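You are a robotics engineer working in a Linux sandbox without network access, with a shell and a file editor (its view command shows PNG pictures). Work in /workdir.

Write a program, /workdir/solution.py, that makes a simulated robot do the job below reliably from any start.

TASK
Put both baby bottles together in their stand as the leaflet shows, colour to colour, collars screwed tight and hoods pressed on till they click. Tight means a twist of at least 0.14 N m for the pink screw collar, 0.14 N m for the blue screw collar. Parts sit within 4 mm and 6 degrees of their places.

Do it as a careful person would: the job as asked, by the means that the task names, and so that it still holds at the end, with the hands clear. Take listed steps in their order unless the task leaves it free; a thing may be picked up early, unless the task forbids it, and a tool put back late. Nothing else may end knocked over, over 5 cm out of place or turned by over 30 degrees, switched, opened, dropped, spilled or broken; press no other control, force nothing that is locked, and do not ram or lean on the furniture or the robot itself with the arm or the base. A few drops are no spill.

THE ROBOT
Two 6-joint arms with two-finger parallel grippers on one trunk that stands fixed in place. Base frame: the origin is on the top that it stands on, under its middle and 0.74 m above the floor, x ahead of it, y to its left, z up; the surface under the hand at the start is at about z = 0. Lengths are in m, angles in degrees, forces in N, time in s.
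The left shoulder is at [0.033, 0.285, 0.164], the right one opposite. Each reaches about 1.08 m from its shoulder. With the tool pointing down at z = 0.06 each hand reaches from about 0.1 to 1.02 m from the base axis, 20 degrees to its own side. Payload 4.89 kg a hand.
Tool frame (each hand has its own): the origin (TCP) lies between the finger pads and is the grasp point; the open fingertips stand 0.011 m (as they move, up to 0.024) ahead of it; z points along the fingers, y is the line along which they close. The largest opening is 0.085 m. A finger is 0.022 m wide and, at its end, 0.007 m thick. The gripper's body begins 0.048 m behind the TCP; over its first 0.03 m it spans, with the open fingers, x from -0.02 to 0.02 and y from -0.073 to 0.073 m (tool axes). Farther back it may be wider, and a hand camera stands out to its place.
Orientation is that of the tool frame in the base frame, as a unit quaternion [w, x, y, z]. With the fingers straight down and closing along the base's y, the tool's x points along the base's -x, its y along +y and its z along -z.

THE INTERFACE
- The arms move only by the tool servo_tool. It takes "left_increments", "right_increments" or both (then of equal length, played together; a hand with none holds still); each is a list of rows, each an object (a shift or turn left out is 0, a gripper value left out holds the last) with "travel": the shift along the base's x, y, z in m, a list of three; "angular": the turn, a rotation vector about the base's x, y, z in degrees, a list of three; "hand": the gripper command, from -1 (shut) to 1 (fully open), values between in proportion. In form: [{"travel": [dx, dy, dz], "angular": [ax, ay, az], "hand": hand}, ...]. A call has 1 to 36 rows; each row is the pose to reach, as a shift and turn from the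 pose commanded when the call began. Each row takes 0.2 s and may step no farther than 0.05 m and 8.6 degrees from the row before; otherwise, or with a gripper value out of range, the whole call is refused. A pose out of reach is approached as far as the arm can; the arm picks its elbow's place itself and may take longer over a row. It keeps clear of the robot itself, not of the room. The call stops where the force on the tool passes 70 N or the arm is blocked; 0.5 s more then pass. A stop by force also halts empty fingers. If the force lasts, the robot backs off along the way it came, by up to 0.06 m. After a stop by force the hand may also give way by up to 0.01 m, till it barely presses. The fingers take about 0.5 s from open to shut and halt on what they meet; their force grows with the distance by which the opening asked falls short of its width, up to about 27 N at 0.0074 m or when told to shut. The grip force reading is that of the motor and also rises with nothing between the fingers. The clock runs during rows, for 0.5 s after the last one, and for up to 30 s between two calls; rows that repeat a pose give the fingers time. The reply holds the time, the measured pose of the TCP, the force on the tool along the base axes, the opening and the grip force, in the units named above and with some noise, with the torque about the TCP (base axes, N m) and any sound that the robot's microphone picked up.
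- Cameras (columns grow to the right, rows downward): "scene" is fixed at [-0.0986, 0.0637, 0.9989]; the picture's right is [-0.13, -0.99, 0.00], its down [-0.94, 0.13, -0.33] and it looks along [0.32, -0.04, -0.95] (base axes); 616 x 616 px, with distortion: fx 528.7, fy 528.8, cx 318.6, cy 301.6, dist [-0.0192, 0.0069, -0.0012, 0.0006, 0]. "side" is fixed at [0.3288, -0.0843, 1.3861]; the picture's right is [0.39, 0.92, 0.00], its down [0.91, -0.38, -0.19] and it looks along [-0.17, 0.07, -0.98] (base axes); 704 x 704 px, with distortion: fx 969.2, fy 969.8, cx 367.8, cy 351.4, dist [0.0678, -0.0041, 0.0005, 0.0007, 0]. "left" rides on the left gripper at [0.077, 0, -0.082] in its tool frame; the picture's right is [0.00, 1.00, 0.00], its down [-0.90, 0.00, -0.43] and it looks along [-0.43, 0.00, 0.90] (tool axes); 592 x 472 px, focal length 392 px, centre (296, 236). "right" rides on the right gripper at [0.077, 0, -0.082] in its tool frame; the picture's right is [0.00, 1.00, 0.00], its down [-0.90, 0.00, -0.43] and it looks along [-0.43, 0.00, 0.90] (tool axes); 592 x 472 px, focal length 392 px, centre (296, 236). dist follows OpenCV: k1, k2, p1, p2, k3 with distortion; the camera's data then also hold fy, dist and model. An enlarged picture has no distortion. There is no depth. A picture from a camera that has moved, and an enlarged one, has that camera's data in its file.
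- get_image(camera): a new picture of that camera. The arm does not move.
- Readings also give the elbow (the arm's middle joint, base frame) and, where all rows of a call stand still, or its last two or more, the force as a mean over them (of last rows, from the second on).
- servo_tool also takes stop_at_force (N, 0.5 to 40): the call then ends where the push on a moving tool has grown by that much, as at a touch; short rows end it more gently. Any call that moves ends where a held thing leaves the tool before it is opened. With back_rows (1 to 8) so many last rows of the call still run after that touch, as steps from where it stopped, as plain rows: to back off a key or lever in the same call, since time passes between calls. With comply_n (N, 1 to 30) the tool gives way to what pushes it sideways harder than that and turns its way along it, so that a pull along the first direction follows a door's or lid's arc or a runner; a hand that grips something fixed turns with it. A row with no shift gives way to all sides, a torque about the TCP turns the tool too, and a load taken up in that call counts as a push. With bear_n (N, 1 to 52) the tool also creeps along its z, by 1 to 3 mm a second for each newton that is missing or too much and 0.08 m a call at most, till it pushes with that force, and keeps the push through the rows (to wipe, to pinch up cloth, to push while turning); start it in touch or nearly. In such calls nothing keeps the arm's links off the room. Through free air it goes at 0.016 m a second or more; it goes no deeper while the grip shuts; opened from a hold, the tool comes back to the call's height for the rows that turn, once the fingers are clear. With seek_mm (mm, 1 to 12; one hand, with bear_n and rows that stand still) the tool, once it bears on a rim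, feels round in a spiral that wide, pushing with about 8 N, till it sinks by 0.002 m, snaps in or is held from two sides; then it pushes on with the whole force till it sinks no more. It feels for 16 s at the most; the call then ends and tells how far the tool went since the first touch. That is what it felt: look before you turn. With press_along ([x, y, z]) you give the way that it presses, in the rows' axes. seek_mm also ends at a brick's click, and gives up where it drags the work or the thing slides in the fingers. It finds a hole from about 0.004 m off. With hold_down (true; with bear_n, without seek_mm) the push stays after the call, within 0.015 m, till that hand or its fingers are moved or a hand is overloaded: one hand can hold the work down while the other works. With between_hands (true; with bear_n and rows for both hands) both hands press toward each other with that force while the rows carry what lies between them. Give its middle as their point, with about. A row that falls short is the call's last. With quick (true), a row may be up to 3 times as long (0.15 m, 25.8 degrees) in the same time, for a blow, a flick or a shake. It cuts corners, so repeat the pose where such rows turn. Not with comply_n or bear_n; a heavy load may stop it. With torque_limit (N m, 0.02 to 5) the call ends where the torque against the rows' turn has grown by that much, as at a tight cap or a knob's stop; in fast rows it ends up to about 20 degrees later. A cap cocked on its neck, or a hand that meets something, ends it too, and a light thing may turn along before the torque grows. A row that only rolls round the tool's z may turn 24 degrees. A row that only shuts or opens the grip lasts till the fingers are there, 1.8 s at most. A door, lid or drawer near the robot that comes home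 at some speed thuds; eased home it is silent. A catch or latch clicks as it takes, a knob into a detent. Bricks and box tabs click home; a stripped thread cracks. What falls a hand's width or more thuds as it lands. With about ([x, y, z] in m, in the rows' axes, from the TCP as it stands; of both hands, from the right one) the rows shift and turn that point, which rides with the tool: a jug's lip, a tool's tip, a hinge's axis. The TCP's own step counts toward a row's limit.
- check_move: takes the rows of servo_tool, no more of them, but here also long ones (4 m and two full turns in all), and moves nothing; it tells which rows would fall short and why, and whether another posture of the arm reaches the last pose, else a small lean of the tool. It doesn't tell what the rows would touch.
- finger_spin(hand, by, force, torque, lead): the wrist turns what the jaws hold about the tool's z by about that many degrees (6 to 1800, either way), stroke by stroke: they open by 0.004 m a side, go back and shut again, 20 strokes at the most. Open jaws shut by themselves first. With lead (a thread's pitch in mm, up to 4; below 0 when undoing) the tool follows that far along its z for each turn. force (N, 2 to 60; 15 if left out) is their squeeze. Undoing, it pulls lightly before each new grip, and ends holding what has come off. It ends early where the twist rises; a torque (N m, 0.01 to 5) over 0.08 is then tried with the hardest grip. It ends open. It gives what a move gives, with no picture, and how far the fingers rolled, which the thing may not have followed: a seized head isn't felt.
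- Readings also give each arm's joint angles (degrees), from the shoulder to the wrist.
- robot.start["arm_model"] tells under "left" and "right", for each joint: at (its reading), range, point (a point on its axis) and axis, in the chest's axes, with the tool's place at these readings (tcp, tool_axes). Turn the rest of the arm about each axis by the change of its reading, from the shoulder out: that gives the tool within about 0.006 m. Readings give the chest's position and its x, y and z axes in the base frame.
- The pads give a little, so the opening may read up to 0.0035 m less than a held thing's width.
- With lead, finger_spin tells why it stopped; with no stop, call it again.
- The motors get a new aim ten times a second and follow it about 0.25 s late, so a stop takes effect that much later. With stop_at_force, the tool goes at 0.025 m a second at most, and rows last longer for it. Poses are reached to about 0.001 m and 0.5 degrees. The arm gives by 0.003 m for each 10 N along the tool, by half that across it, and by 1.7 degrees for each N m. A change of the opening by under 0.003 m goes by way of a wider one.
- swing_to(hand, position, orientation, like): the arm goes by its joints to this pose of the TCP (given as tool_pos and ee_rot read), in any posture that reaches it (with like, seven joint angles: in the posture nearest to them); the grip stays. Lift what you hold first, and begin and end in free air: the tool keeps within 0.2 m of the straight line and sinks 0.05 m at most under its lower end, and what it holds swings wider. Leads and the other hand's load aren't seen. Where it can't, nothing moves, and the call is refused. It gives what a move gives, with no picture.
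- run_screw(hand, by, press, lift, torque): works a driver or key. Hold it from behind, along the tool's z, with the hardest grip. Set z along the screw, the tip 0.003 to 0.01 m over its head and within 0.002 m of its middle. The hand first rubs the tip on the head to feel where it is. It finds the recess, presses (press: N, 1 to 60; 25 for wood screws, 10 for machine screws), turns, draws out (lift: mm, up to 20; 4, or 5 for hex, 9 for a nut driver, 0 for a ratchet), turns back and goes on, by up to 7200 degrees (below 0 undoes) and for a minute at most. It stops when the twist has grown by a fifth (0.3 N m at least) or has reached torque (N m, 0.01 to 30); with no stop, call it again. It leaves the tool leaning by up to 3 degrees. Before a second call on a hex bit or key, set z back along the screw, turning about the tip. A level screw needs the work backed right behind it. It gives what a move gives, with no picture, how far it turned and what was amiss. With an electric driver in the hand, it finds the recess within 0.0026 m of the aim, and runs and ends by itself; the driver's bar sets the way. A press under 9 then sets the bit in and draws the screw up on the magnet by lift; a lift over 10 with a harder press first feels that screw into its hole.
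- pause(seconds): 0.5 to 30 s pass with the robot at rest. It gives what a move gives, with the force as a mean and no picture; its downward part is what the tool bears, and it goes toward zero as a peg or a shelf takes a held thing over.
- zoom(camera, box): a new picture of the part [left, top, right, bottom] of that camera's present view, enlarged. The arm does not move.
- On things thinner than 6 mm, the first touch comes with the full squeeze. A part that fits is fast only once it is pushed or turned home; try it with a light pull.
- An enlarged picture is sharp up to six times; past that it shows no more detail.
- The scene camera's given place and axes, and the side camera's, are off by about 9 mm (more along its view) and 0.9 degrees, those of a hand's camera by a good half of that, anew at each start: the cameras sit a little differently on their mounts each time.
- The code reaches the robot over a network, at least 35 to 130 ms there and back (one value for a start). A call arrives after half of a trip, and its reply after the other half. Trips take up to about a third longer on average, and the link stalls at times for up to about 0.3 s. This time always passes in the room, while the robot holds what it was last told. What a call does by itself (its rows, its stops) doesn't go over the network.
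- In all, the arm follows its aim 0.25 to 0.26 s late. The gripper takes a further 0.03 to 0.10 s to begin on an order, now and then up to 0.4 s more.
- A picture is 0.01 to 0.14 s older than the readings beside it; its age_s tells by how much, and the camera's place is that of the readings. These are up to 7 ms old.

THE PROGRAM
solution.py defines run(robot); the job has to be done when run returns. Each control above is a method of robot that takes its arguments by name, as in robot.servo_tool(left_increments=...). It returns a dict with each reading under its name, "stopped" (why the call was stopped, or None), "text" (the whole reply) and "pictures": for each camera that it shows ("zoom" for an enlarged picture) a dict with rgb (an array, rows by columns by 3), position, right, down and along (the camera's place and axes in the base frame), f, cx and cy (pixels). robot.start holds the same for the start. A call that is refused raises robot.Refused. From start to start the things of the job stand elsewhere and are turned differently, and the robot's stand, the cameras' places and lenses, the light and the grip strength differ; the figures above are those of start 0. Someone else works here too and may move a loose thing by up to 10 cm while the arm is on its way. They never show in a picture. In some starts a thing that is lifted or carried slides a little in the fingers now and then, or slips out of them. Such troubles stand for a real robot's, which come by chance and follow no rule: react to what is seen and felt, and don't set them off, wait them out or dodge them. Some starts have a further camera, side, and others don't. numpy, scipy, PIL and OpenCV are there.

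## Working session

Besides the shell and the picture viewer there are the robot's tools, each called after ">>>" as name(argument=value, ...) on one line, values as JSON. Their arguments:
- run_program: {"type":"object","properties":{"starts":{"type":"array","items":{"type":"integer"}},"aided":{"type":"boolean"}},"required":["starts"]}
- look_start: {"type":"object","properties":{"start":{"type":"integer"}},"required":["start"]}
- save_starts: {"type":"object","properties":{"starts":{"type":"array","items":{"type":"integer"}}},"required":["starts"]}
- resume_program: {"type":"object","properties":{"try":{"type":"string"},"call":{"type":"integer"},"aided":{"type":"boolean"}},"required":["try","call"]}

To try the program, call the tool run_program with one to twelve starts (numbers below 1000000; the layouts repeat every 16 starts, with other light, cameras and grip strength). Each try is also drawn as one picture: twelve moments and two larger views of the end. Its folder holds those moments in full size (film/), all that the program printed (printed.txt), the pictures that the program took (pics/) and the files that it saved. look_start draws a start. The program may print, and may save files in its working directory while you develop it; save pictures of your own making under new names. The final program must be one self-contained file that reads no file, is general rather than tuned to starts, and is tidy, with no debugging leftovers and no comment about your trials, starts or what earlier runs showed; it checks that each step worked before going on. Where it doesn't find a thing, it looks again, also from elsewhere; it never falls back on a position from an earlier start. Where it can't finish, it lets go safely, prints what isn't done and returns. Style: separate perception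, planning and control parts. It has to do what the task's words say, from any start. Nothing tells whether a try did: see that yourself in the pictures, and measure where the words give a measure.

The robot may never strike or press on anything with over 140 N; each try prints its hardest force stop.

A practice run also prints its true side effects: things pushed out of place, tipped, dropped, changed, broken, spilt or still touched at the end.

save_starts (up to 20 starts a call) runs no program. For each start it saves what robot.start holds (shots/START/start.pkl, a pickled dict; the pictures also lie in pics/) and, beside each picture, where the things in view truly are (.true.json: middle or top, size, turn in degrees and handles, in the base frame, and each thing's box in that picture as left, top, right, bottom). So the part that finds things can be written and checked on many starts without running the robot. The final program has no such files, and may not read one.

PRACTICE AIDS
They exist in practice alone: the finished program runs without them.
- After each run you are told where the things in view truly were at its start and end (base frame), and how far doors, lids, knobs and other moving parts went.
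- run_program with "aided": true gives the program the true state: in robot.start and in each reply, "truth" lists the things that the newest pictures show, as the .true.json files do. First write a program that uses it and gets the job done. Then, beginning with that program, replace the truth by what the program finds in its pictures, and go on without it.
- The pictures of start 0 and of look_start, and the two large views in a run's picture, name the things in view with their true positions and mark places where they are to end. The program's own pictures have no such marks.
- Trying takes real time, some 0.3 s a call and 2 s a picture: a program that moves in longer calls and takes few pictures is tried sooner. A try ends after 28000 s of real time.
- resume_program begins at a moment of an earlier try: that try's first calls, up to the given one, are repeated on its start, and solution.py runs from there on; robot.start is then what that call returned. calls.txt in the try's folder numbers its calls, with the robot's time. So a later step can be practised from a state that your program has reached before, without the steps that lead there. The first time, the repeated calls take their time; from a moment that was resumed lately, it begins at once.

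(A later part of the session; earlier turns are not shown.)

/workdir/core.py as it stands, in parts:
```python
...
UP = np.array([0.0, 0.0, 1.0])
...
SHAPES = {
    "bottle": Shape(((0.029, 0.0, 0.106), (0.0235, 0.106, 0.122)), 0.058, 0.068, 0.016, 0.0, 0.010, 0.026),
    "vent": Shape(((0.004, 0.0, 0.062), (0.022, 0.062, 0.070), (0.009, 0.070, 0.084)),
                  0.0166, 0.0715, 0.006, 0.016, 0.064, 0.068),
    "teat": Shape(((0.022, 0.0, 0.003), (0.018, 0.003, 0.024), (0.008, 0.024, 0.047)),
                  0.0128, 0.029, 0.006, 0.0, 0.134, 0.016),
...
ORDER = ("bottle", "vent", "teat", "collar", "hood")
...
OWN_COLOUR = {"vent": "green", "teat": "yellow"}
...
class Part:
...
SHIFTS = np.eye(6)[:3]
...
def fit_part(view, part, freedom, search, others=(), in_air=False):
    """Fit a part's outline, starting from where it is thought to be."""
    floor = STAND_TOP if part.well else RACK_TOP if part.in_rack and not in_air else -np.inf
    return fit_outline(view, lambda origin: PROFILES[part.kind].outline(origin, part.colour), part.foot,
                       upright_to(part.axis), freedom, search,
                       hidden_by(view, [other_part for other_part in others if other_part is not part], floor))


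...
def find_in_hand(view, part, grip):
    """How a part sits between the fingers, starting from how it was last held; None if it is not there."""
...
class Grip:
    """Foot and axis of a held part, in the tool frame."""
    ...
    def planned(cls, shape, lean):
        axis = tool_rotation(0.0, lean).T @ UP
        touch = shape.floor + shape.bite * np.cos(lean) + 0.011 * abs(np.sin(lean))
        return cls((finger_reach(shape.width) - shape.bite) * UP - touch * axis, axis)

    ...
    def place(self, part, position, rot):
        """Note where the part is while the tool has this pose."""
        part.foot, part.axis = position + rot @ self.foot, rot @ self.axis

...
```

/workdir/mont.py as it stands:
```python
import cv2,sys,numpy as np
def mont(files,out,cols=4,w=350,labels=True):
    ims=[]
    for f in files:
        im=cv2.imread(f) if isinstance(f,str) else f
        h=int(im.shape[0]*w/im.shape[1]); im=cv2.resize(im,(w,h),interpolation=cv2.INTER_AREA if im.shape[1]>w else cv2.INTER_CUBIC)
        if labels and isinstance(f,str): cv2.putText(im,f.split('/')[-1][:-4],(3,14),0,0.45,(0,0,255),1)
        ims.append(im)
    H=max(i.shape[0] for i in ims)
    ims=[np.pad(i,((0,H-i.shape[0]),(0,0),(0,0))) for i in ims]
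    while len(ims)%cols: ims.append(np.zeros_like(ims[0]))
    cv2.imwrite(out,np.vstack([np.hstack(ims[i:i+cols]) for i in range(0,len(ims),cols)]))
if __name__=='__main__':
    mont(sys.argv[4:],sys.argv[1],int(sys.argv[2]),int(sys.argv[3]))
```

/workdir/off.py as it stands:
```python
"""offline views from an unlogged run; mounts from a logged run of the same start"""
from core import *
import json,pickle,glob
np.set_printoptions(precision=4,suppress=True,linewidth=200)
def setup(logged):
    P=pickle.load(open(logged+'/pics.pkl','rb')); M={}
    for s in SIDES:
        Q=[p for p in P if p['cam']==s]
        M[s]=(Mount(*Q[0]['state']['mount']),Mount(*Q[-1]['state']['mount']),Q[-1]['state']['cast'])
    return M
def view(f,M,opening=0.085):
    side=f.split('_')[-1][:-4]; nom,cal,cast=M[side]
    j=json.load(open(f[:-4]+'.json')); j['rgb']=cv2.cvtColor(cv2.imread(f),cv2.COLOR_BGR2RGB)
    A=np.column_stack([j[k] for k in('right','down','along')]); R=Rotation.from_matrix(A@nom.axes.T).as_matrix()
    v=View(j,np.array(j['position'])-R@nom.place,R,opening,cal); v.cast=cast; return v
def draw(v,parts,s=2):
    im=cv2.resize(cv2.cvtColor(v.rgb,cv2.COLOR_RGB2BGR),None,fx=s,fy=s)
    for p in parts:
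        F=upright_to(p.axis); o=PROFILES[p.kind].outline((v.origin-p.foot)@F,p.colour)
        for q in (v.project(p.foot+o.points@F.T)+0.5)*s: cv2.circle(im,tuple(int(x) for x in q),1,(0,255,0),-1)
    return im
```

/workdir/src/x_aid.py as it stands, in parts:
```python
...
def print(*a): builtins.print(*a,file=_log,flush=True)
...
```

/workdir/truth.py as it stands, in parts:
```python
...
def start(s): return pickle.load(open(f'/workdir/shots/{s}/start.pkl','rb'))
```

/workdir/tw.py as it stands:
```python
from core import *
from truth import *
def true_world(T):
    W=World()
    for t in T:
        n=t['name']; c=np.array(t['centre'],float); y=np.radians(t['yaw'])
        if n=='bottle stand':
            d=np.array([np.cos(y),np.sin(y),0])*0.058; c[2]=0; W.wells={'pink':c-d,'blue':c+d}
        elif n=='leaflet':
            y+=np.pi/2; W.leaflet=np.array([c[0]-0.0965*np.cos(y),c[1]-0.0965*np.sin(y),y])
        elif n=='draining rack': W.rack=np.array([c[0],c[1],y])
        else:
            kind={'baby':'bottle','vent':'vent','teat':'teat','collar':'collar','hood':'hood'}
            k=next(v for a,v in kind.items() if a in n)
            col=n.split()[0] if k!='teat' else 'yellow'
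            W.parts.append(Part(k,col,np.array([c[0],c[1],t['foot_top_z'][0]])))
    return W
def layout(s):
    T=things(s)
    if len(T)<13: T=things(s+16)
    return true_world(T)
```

View /workdir/view/m.png

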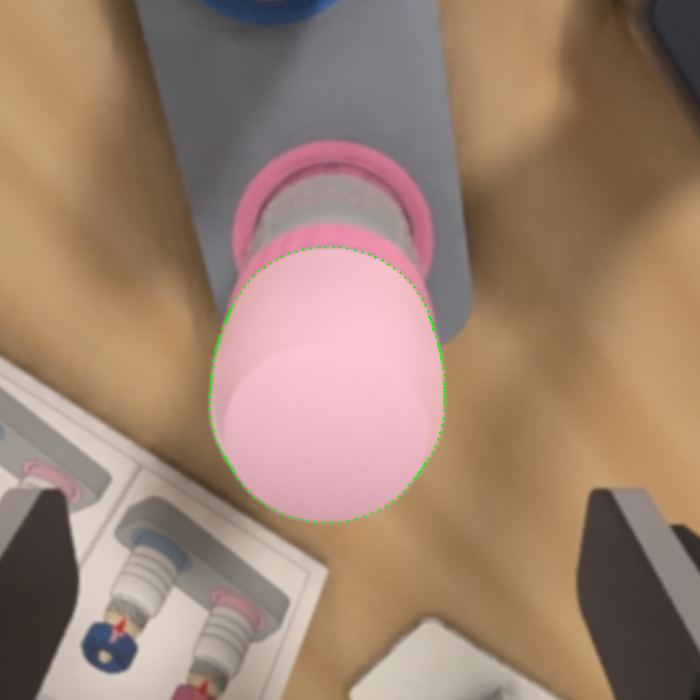

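```bash
cd /workdir && sed -n 424,437p runs/024_start65/calls.txt | tr '\n' ';'; echo; sed -n 54,64p runs/024_start69/calls.txt | tr '\n' ';'; echo; sed -n 82,92p runs/024_start69/calls.txt | tr '\n' ';'; echo; sed -n 394,402p runs/025_start65/calls.txt | tr '\n' ';'; cat > /tmp/a.py <<'EOF'
import sys; sys.path.insert(0,'/workdir')
from off import *
M=setup('runs/025_start65'); R='runs/024_start65/pics/'
v=view(R+'380_right.png',M,0.055)
g=Grip.planned(SHAPES['hood'],np.radians(20)); h=Part('hood','pink',np.zeros(3))
for l in (20,-20):
    g2=find_in_hand(v,h,Grip.planned(SHAPES['hood'],np.radians(l))); print(l,g2)
    if g2: g=g2; break
g.place(h,v.position,v.rot); print(h.foot,h.axis)
w=np.array([0.186,-0.015,0]); parts=[Part(k,OWN_COLOUR.get(k,'pink'),w+(SHAPES[k].seat if k!='collar' else 0.119)*UP,well='pink') for k in ORDER[:4]]+[h]
ims=[]
for d in ((0,0,0),(0.001,0,0.001),(-0.001,-0.001,0.002),(0.001,0.001,0.002),(0,0,0.003)):
    c=replace(parts[3],foot=parts[3].foot+d); ps=parts[:3]+[c,h]
    s=fit_part(v,c,SHIFTS[:2]*0.005,0.01,ps); print(d,s.foot,s.score,s.seen,s.weight)
    ims.append(draw(v,[replace(c,foot=s.foot),h],3)[450:900,600:1150])
cv2.imwrite('view/m.png',np.hstack(ims[:3]))
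EOF
python /tmp/a.py
```

```text
424 847.5 s get_image;425 848.7 s servo_tool;426 848.8 s get_image;427 852.4 s servo_tool;428 854.1 s servo_tool;429 855.1 s servo_tool;430 857.9 s servo_tool;431 859.0 s servo_tool;432 860.1 s servo_tool;433 861.2 s servo_tool;434 862.2 s servo_tool;435 867.4 s servo_tool;436 871.2 s servo_tool;437 871.3 s get_image;
54 99.0 s get_image;55 102.9 s servo_tool;56 104.6 s servo_tool;57 105.5 s servo_tool;58 107.7 s servo_tool;59 108.8 s servo_tool;60 110.0 s servo_tool;61 110.9 s servo_tool;62 112.2 s servo_tool;63 113.2 s servo_tool;64 117.5 s servo_tool;
82 160.8 s get_image;83 164.8 s servo_tool;84 166.4 s servo_tool;85 167.4 s servo_tool;86 169.7 s servo_tool;87 170.7 s servo_tool;88 171.8 s servo_tool;89 172.8 s servo_tool;90 174.3 s servo_tool;91 177.9 s servo_tool;92 183.0 s servo_tool;
394 750.1 s servo_tool;395 750.2 s get_image;396 753.9 s servo_tool;397 755.6 s servo_tool;398 756.6 s servo_tool;399 758.4 s servo_tool;400 758.5 s get_image;401 762.9 s servo_tool;402 763.0 s get_image;20 Grip(foot=array([-0.006 ,  0.    ,  0.0255]), axis=array([ 0.3444, -0.0048, -0.9388]))
[ 0.1932 -0.0075  0.2156] [-0.0031  0.      1.    ]
(0, 0, 0) [ 0.1816 -0.019   0.119 ] 0.7045798589502384 0.5567010309278351 0.6537338897476439
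(0.001, 0, 0.001) [ 0.1816 -0.019   0.12  ] 0.6932157937546626 0.5567010309278351 0.6431899117311303
(-0.001, -0.001, 0.002) [ 0.1817 -0.019   0.121 ] 0.6697586652193654 0.5567010309278351 0.6214255656674526
(0.001, 0.001, 0.002) [ 0.1818 -0.0191  0.121 ] 0.6957709290176488 0.5567010309278351 0.6455606557895711
(0, 0, 0.003) [ 0.1819 -0.0192  0.122 ] 0.6572283093361079 0.5567010309278351 0.6097994622706155
```

View /workdir/view/m.png

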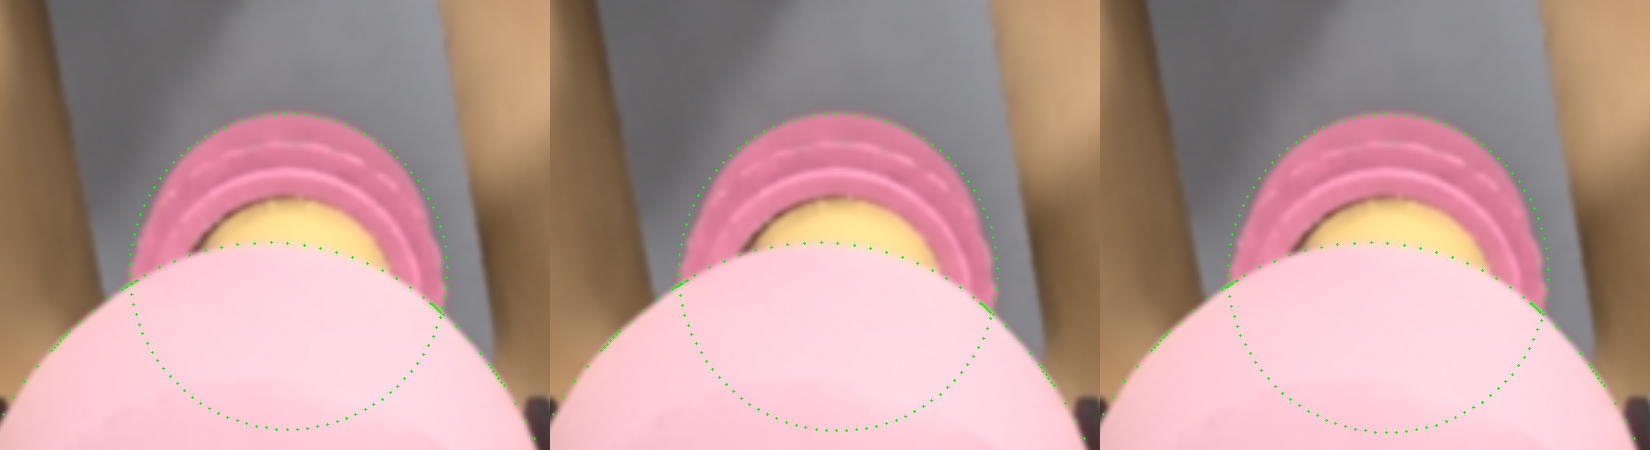

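```bash
cd /workdir && cp solution.py /tmp/dev_keep.py && cat > solution.py <<'EOF'
def run(robot):
    print(robot.start["text"])
    print(sorted(robot.start))
    for c in ("left","right","scene"):
        robot.get_image(camera=c)
EOF
```

```text
(no output)
```

>>> resume_program(try="024_start69", call=58)

```text
start 69: the program ran to its end; ended at 108 s after 3 calls; force stops 0; side effects: none; picture: runs/026_start69/film.png
truly, at the start (base frame, m): bottle stand middle [0.191, -0.016, 0.018], turned -87.0 degrees; pink baby bottle middle [0.218, -0.186, 0.061], turned -82.0 degrees; green vent tube middle [0.267, 0.253, 0.058], turned -96.0 degrees; bottle teat middle [0.123, 0.244, 0.024], turned -95.0 degrees; blue baby bottle middle [0.075, 0.128, 0.061], turned -66.0 degrees; green vent tube middle [0.259, 0.178, 0.058], turned -96.0 degrees; bottle teat middle [0.17, 0.319, 0.024], turned -92.0 degrees; pink screw collar middle [-0.013, 0.191, 0.013], turned -82.0 degrees; pink bottle hood middle [0.085, -0.222, 0.026], turned -62.0 degrees; blue screw collar middle [0.064, -0.127, 0.013], turned -99.0 degrees; blue bottle hood middle [0.253, -0.289, 0.026], turned -70.0 degrees; leaflet middle [0.446, 0.034, 0.133], turned -92.0 degrees; draining rack middle [0.263, 0.215, 0.039], turned -96.0 degrees
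truly, at the end (base frame, m): bottle stand middle [0.191, -0.016, 0.018], turned -87.0 degrees; pink baby bottle middle [0.188, 0.042, 0.071], turned -52.0 degrees; green vent tube middle [0.267, 0.253, 0.058], turned -96.0 degrees; bottle teat middle [0.123, 0.244, 0.024], turned -95.0 degrees; blue baby bottle middle [0.08, 0.127, 0.061], turned -77.0 degrees; green vent tube middle [0.259, 0.178, 0.058], turned -96.0 degrees; bottle teat middle [0.17, 0.319, 0.024], turned -92.0 degrees; pink screw collar middle [-0.013, 0.191, 0.013], turned -82.0 degrees; pink bottle hood middle [0.085, -0.222, 0.026], turned -62.0 degrees; blue screw collar middle [0.064, -0.127, 0.013], turned -99.0 degrees; blue bottle hood middle [0.253, -0.289, 0.026], turned -70.0 degrees; draining rack middle [0.263, 0.215, 0.039], turned -96.0 degrees; leaflet middle [0.446, 0.034, 0.133], turned -92.0 degrees
t: 107.7
left_tool_pos: [0.0752, 0.1264, 0.1842]
left_ee_rot: [-0.078, 0.499, 0.862, 0.045]
left_wrist_force: [0.4, 0.1, 0.5]
left_torque: [0.02, -0.01, -0.01]
left_gripper_width: 0.0
left_grip_force: 25.1
left_joint angles: [59.9, -23.3, 0.0, 130.3, 96.6, 90.0, -0.3]
left_elbow: [-0.0308, 0.5606, 0.556]
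right_tool_pos: [0.4649, -0.4262, 0.333]
right_ee_rot: [0.0, 0.002, 1.0, 0.0]
right_wrist_force: [0.4, 0.7, -0.2]
right_torque: [-0.03, -0.02, 0.01]
right_gripper_width: 0.0805
right_grip_force: 0.1
right_joint angles: [-20.2, -14.9, 0.0, 104.9, 89.9, 90.0, -20.0]
right_elbow: [-0.0384, -0.3738, 0.5755]
left joints allow a turn about the tool's z of: [170.0, -170.0]
chest position: [-0.0001, -0.0001, 0.1641]
chest axes: [[1.0, 0.0, 0.0], [0.0, 1.0, 0.0], [0.0, 0.0, 1.0]]
head pan, tilt: [-1.2, 68.0]
stopped in row 6 (left hand): the held thing left the tool; the commanded pose is now the measured one
['arm_model', 'chest axes', 'chest position', 'head pan, tilt', "left joints allow a turn about the tool's z of", 'left_ee_rot', 'left_elbow', 'left_grip_force', 'left_gripper_width', 'left_joint angles', 'left_tool_pos', 'left_torque', 'left_wrist_force', 'pictures', 'right_ee_rot', 'right_elbow', 'right_grip_force', 'right_gripper_width', 'right_joint angles', 'right_tool_pos', 'right_torque', 'right_wrist_force', 'stopped', 'stopped in row 6 (left hand)', 't', 'text']
```

>>> resume_program(try="024_start65", call=430)

```text
start 65: the program ran to its end; ended at 858 s after 3 calls; force stops 0; side effects: feed hood blue is still touched; picture: runs/027_start65/film.png
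truly, at the start (base frame, m): bottle stand middle [0.158, -0.066, 0.018], turned -119.0 degrees; pink baby bottle middle [0.238, -0.247, 0.061], turned -64.0 degrees; green vent tube middle [0.298, 0.287, 0.058], turned -78.0 degrees; bottle teat middle [0.079, 0.304, 0.024], turned -76.0 degrees; blue baby bottle middle [0.2, 0.15, 0.061], turned -61.0 degrees; green vent tube middle [0.313, 0.212, 0.058], turned -78.0 degrees; bottle teat middle [0.151, 0.278, 0.024], turned -66.0 degrees; pink screw collar middle [0.106, 0.176, 0.013], turned -78.0 degrees; pink bottle hood middle [0.041, -0.246, 0.026], turned -80.0 degrees; blue screw collar middle [0.006, -0.125, 0.013], turned -117.0 degrees; blue bottle hood middle [0.211, -0.372, 0.026], turned -114.0 degrees; leaflet middle [0.438, -0.068, 0.133], turned -79.0 degrees; draining rack middle [0.305, 0.249, 0.039], turned -78.0 degrees
truly, at the end (base frame, m): bottle stand middle [0.158, -0.066, 0.018], turned -119.0 degrees; pink baby bottle middle [0.186, -0.015, 0.071], turned -67.0 degrees; green vent tube middle [0.13, -0.116, 0.106], turned -150.0 degrees; bottle teat middle [0.129, -0.115, 0.158], turned 124.0 degrees; blue baby bottle middle [0.13, -0.115, 0.071], turned -69.0 degrees; green vent tube middle [0.185, -0.016, 0.106], turned -123.0 degrees; bottle teat middle [0.185, -0.016, 0.158], turned -41.0 degrees; pink screw collar middle [0.186, -0.015, 0.132], turned -107.0 degrees; pink bottle hood middle [0.186, -0.015, 0.165], turned -141.0 degrees; blue screw collar middle [0.13, -0.115, 0.132], turned 162.0 degrees; blue bottle hood middle [0.196, -0.518, 0.027], turned 144.0 degrees; leaflet middle [0.438, -0.068, 0.133], turned -79.0 degrees; draining rack middle [0.305, 0.249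, 0.039], turned -78.0 degrees
t: 857.9
left_tool_pos: [0.4649, 0.4244, 0.332]
left_ee_rot: [0.0, 0.0, 1.0, -0.002]
left_wrist_force: [0.0, 0.0, -0.1]
left_torque: [-0.01, 0.01, -0.01]
left_gripper_width: 0.0852
left_grip_force: 0.0
left_joint angles: [-20.1, -15.0, 0.0, 105.0, 90.0, 89.9, -20.1]
left_elbow: [-0.0408, 0.3775, 0.5767]
right_tool_pos: [0.2447, -0.3437, 0.1044]
right_ee_rot: [0.087, 0.908, 0.331, -0.243]
right_wrist_force: [1.0, 0.0, -0.9]
right_torque: [-0.01, 0.02, 0.01]
right_gripper_width: 0.0001
right_grip_force: 24.2
right_joint angles: [3.9, -18.4, 0.0, 140.9, 97.6, 106.9, 147.6]
right_elbow: [-0.0726, -0.4213, 0.5681]
right joints allow a turn about the tool's z of: [20.0, -320.0]
chest position: [0.0, 0.0, 0.1638]
chest axes: [[1.0, 0.0, 0.0], [0.0, 1.0, 0.0], [0.0, 0.0, 1.0]]
head pan, tilt: [-3.1, 68.8]
stopped in row 6 (right hand): the held thing left the tool; the commanded pose is now the measured one
['arm_model', 'chest axes', 'chest position', 'head pan, tilt', 'left_ee_rot', 'left_elbow', 'left_grip_force', 'left_gripper_width', 'left_joint angles', 'left_tool_pos', 'left_torque', 'left_wrist_force', 'pictures', "right joints allow a turn about the tool's z of", 'right_ee_rot', 'right_elbow', 'right_grip_force', 'right_gripper_width', 'right_joint angles', 'right_tool_pos', 'right_torque', 'right_wrist_force', 'stopped', 'stopped in row 6 (right hand)', 't', 'text']
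```

```bash
cd /workdir; P=runs/024_start65/pics; python mont.py view/m.png 3 500 runs/027_start65/pics/*_right.png $P/498_right.png $P/514_right.png  $P/502_right.png $P/516_right.png; ls runs/027_start65/pics
```

```text
484_left.json
484_left.png
485_right.json
485_right.png
486_scene.json
486_scene.png
```

View /workdir/view/m.png

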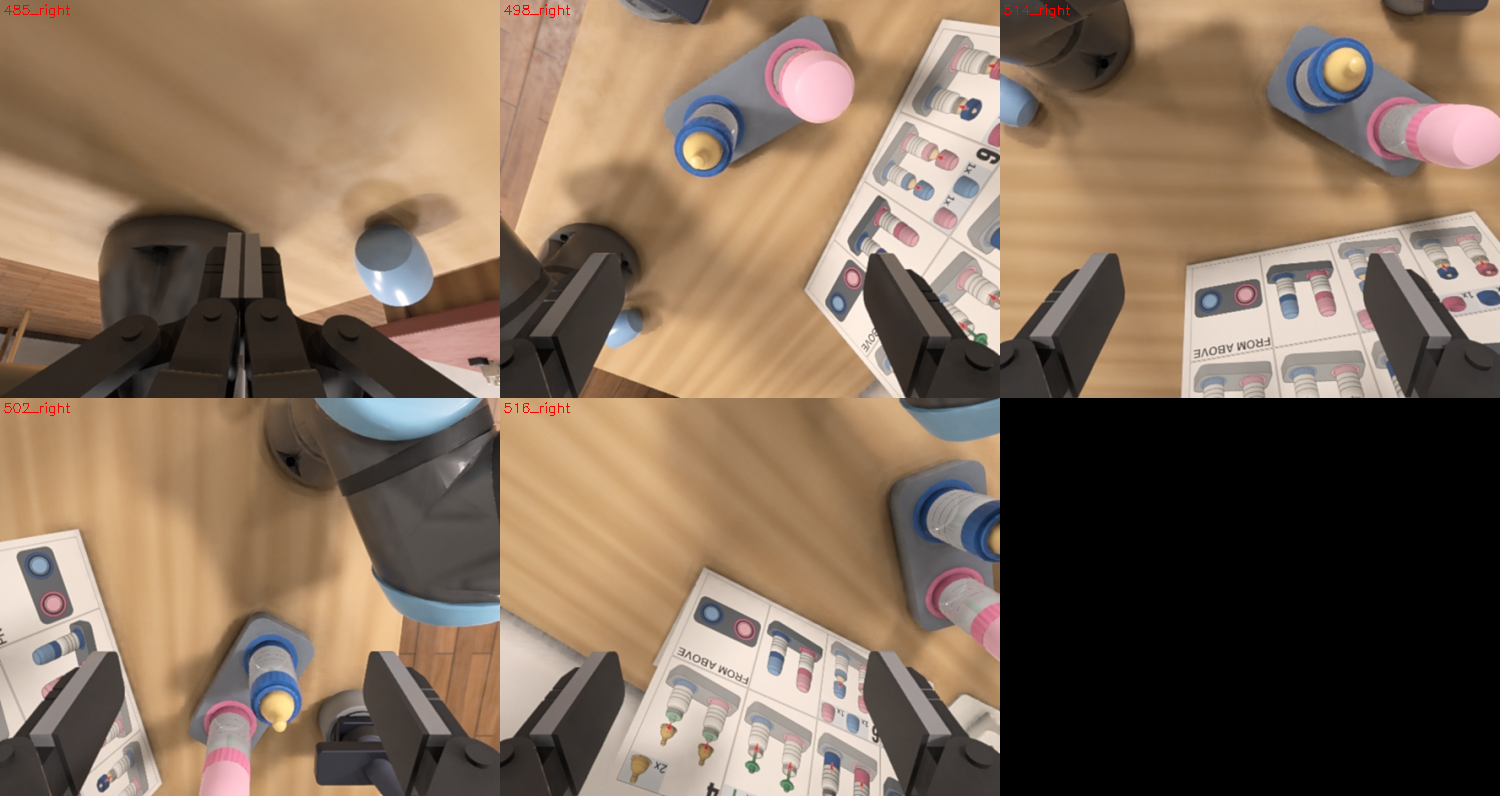

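```bash
cd /workdir && cp -r src src_v24 && cp runs/024_start64/solution.py sol_v24.py && cp sol_v24.py solution.py && cat sub.py && cat cov.py | head -50 && grep -h "target" runs/02[01]_*/log.txt runs/025*/log.txt | sed 's/.*target //; s/[][/]/ /g' | awk '{d=sqrt($3*$3+$4*$4); w=$1*($2>0.6?1:$2/0.6); if(w>0.4){n++; if(d>1.5)a++; if(d>2)b++; if(d>2.5)c++; if(d>3){e++; print}}} END{print n,a,b,c,e}'
```

```text
def sub(path, pairs):
    s=open(path).read()
    for a,b in pairs:
        assert s.count(a)==1,(path,a,s.count(a))
        s=s.replace(a,b)
    open(path,'w').write(s)
from tw import *
np.set_printoptions(precision=3,suppress=True,linewidth=200)
CP=np.array([0.0769,0,-0.0816]); a=np.arctan2(0.431,0.902); CR=np.array([[0,1,0],[-np.cos(a),0,-np.sin(a)],[-np.sin(a),0,np.cos(a)]]).T
G=np.array([[x,y,0.02] for x in np.arange(-0.06,0.41,0.02) for y in np.arange(0.05,0.43,0.02) if np.hypot(x-0.06,y-0.42)>0.11 and np.hypot(x,y)>0.09 and (y<0.37 or x>0.15) and (x<0.32 or y>0.1)])
S=np.array([[x,y,0.036] for x in (0.11,0.16,0.22) for y in (-0.12,-0.06,0,0.08)])
L=np.array([[x,y,0] for x in (0.3,0.35,0.4) for y in (-0.05,0.05,0.15,0.25,0.33)])
def seen(pos,rot,q,P,r=0.03):
    o=pos+rot@CP; c=(P-o)@rot@CR; uv=c[:,:2]/c[:,2:]*392+[296,236]; m=r/c[:,2]*392
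    ok=(c[:,2]>0)&(uv[:,0]>m)&(uv[:,0]<592-m)&(uv[:,1]>m)&(uv[:,1]<472-m)&~((uv[:,1]>300-m)&(abs(uv[:,0]-296)>150-m))
    T=o+(P-o)*np.linspace(0.1,1,20)[:,None,None]
    for s in [capsule(*k) for k in arm_capsules(forward('left',q))[:6]]+MAST: ok&=s(T).min(0)>0.012
    d=np.linalg.norm(P-o,axis=1); ob=np.degrees(np.arccos((o[2]-P[:,2])/d))
    return ok&(d<0.62)&(ob<52),ob
C=[]
sp=Space('left',[leaflet_solid((0.29,y,0)) for y in (-0.2,0.15)],PARKS[0])
for x,y,z,yaw,lean in itertools.product((0.1,0.16,0.22,0.28,0.34),(0.08,0.14,0.2,0.26),(0.36,),range(-180,180,30),(-20,-10,0,10)):
    pos=np.array([x,y,z]); rot=tool_rotation(np.radians(yaw),np.radians(lean)); q=inverse('left',pos,rot)
    if not np.all(np.isfinite(q)) or sp.clearance(q)<0.03 or abs(q[5])>2.3: continue
    ok,ob=seen(pos,rot,q,G); C.append(((x,y,z,yaw,lean),ok,ok&(ob>15),seen(pos,rot,q,S,0.04)[0].mean(),seen(pos,rot,q,L,0.01)[0].mean(),q))
print(len(C),len(G))
OK=np.array([c[1] for c in C]).astype(int); OB=np.array([c[2] for c in C]).astype(int); SS=np.array([c[3] for c in C]); LL=np.array([c[4] for c in C]); Q=np.array([c[5] for c in C])
rng=np.random.default_rng(0); res={}
for n in (3,):
  for t in range(60):
    ch=list(rng.integers(len(C),size=n))
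    for it in range(4*n):
        k=it%n; rest=ch[:k]+ch[k+1:]
        a_=OK[rest].sum(0)+OK; b_=OB[rest].sum(0)+OB
        sc=3*(a_>=1).mean(1)+(a_>=2).mean(1)+(b_>=1).mean(1)+0.3*np.maximum(SS[rest].max(),SS)+0.1*(SS[rest].sum()+SS)+0.4*np.maximum(LL[rest].max(),LL)
        ch[k]=sc.argmax()
    a_=OK[ch].sum(0)
    res[tuple(sorted(ch))]=(sc.max(),(a_>=1).mean(),(a_>=2).mean(),(OB[ch].sum(0)>=1).mean(),SS[sorted(ch)],LL[sorted(ch)])
for ch,v in sorted(res.items(),key=lambda kv:-kv[1][0])[:6]: print([C[i][0] for i in ch],np.array(v[:4]),v[4],v[5],np.degrees(Q[list(ch),5]).round(),np.degrees(Q[list(ch),0]).round())
0.61 0.60  -3.4 -5.3 
0.62 0.58  -6.4  0.7 
0.58 0.59  -4.6 -5.5 
0.60 0.62  -2.9 -6.7 
223 7 6 4 4
```

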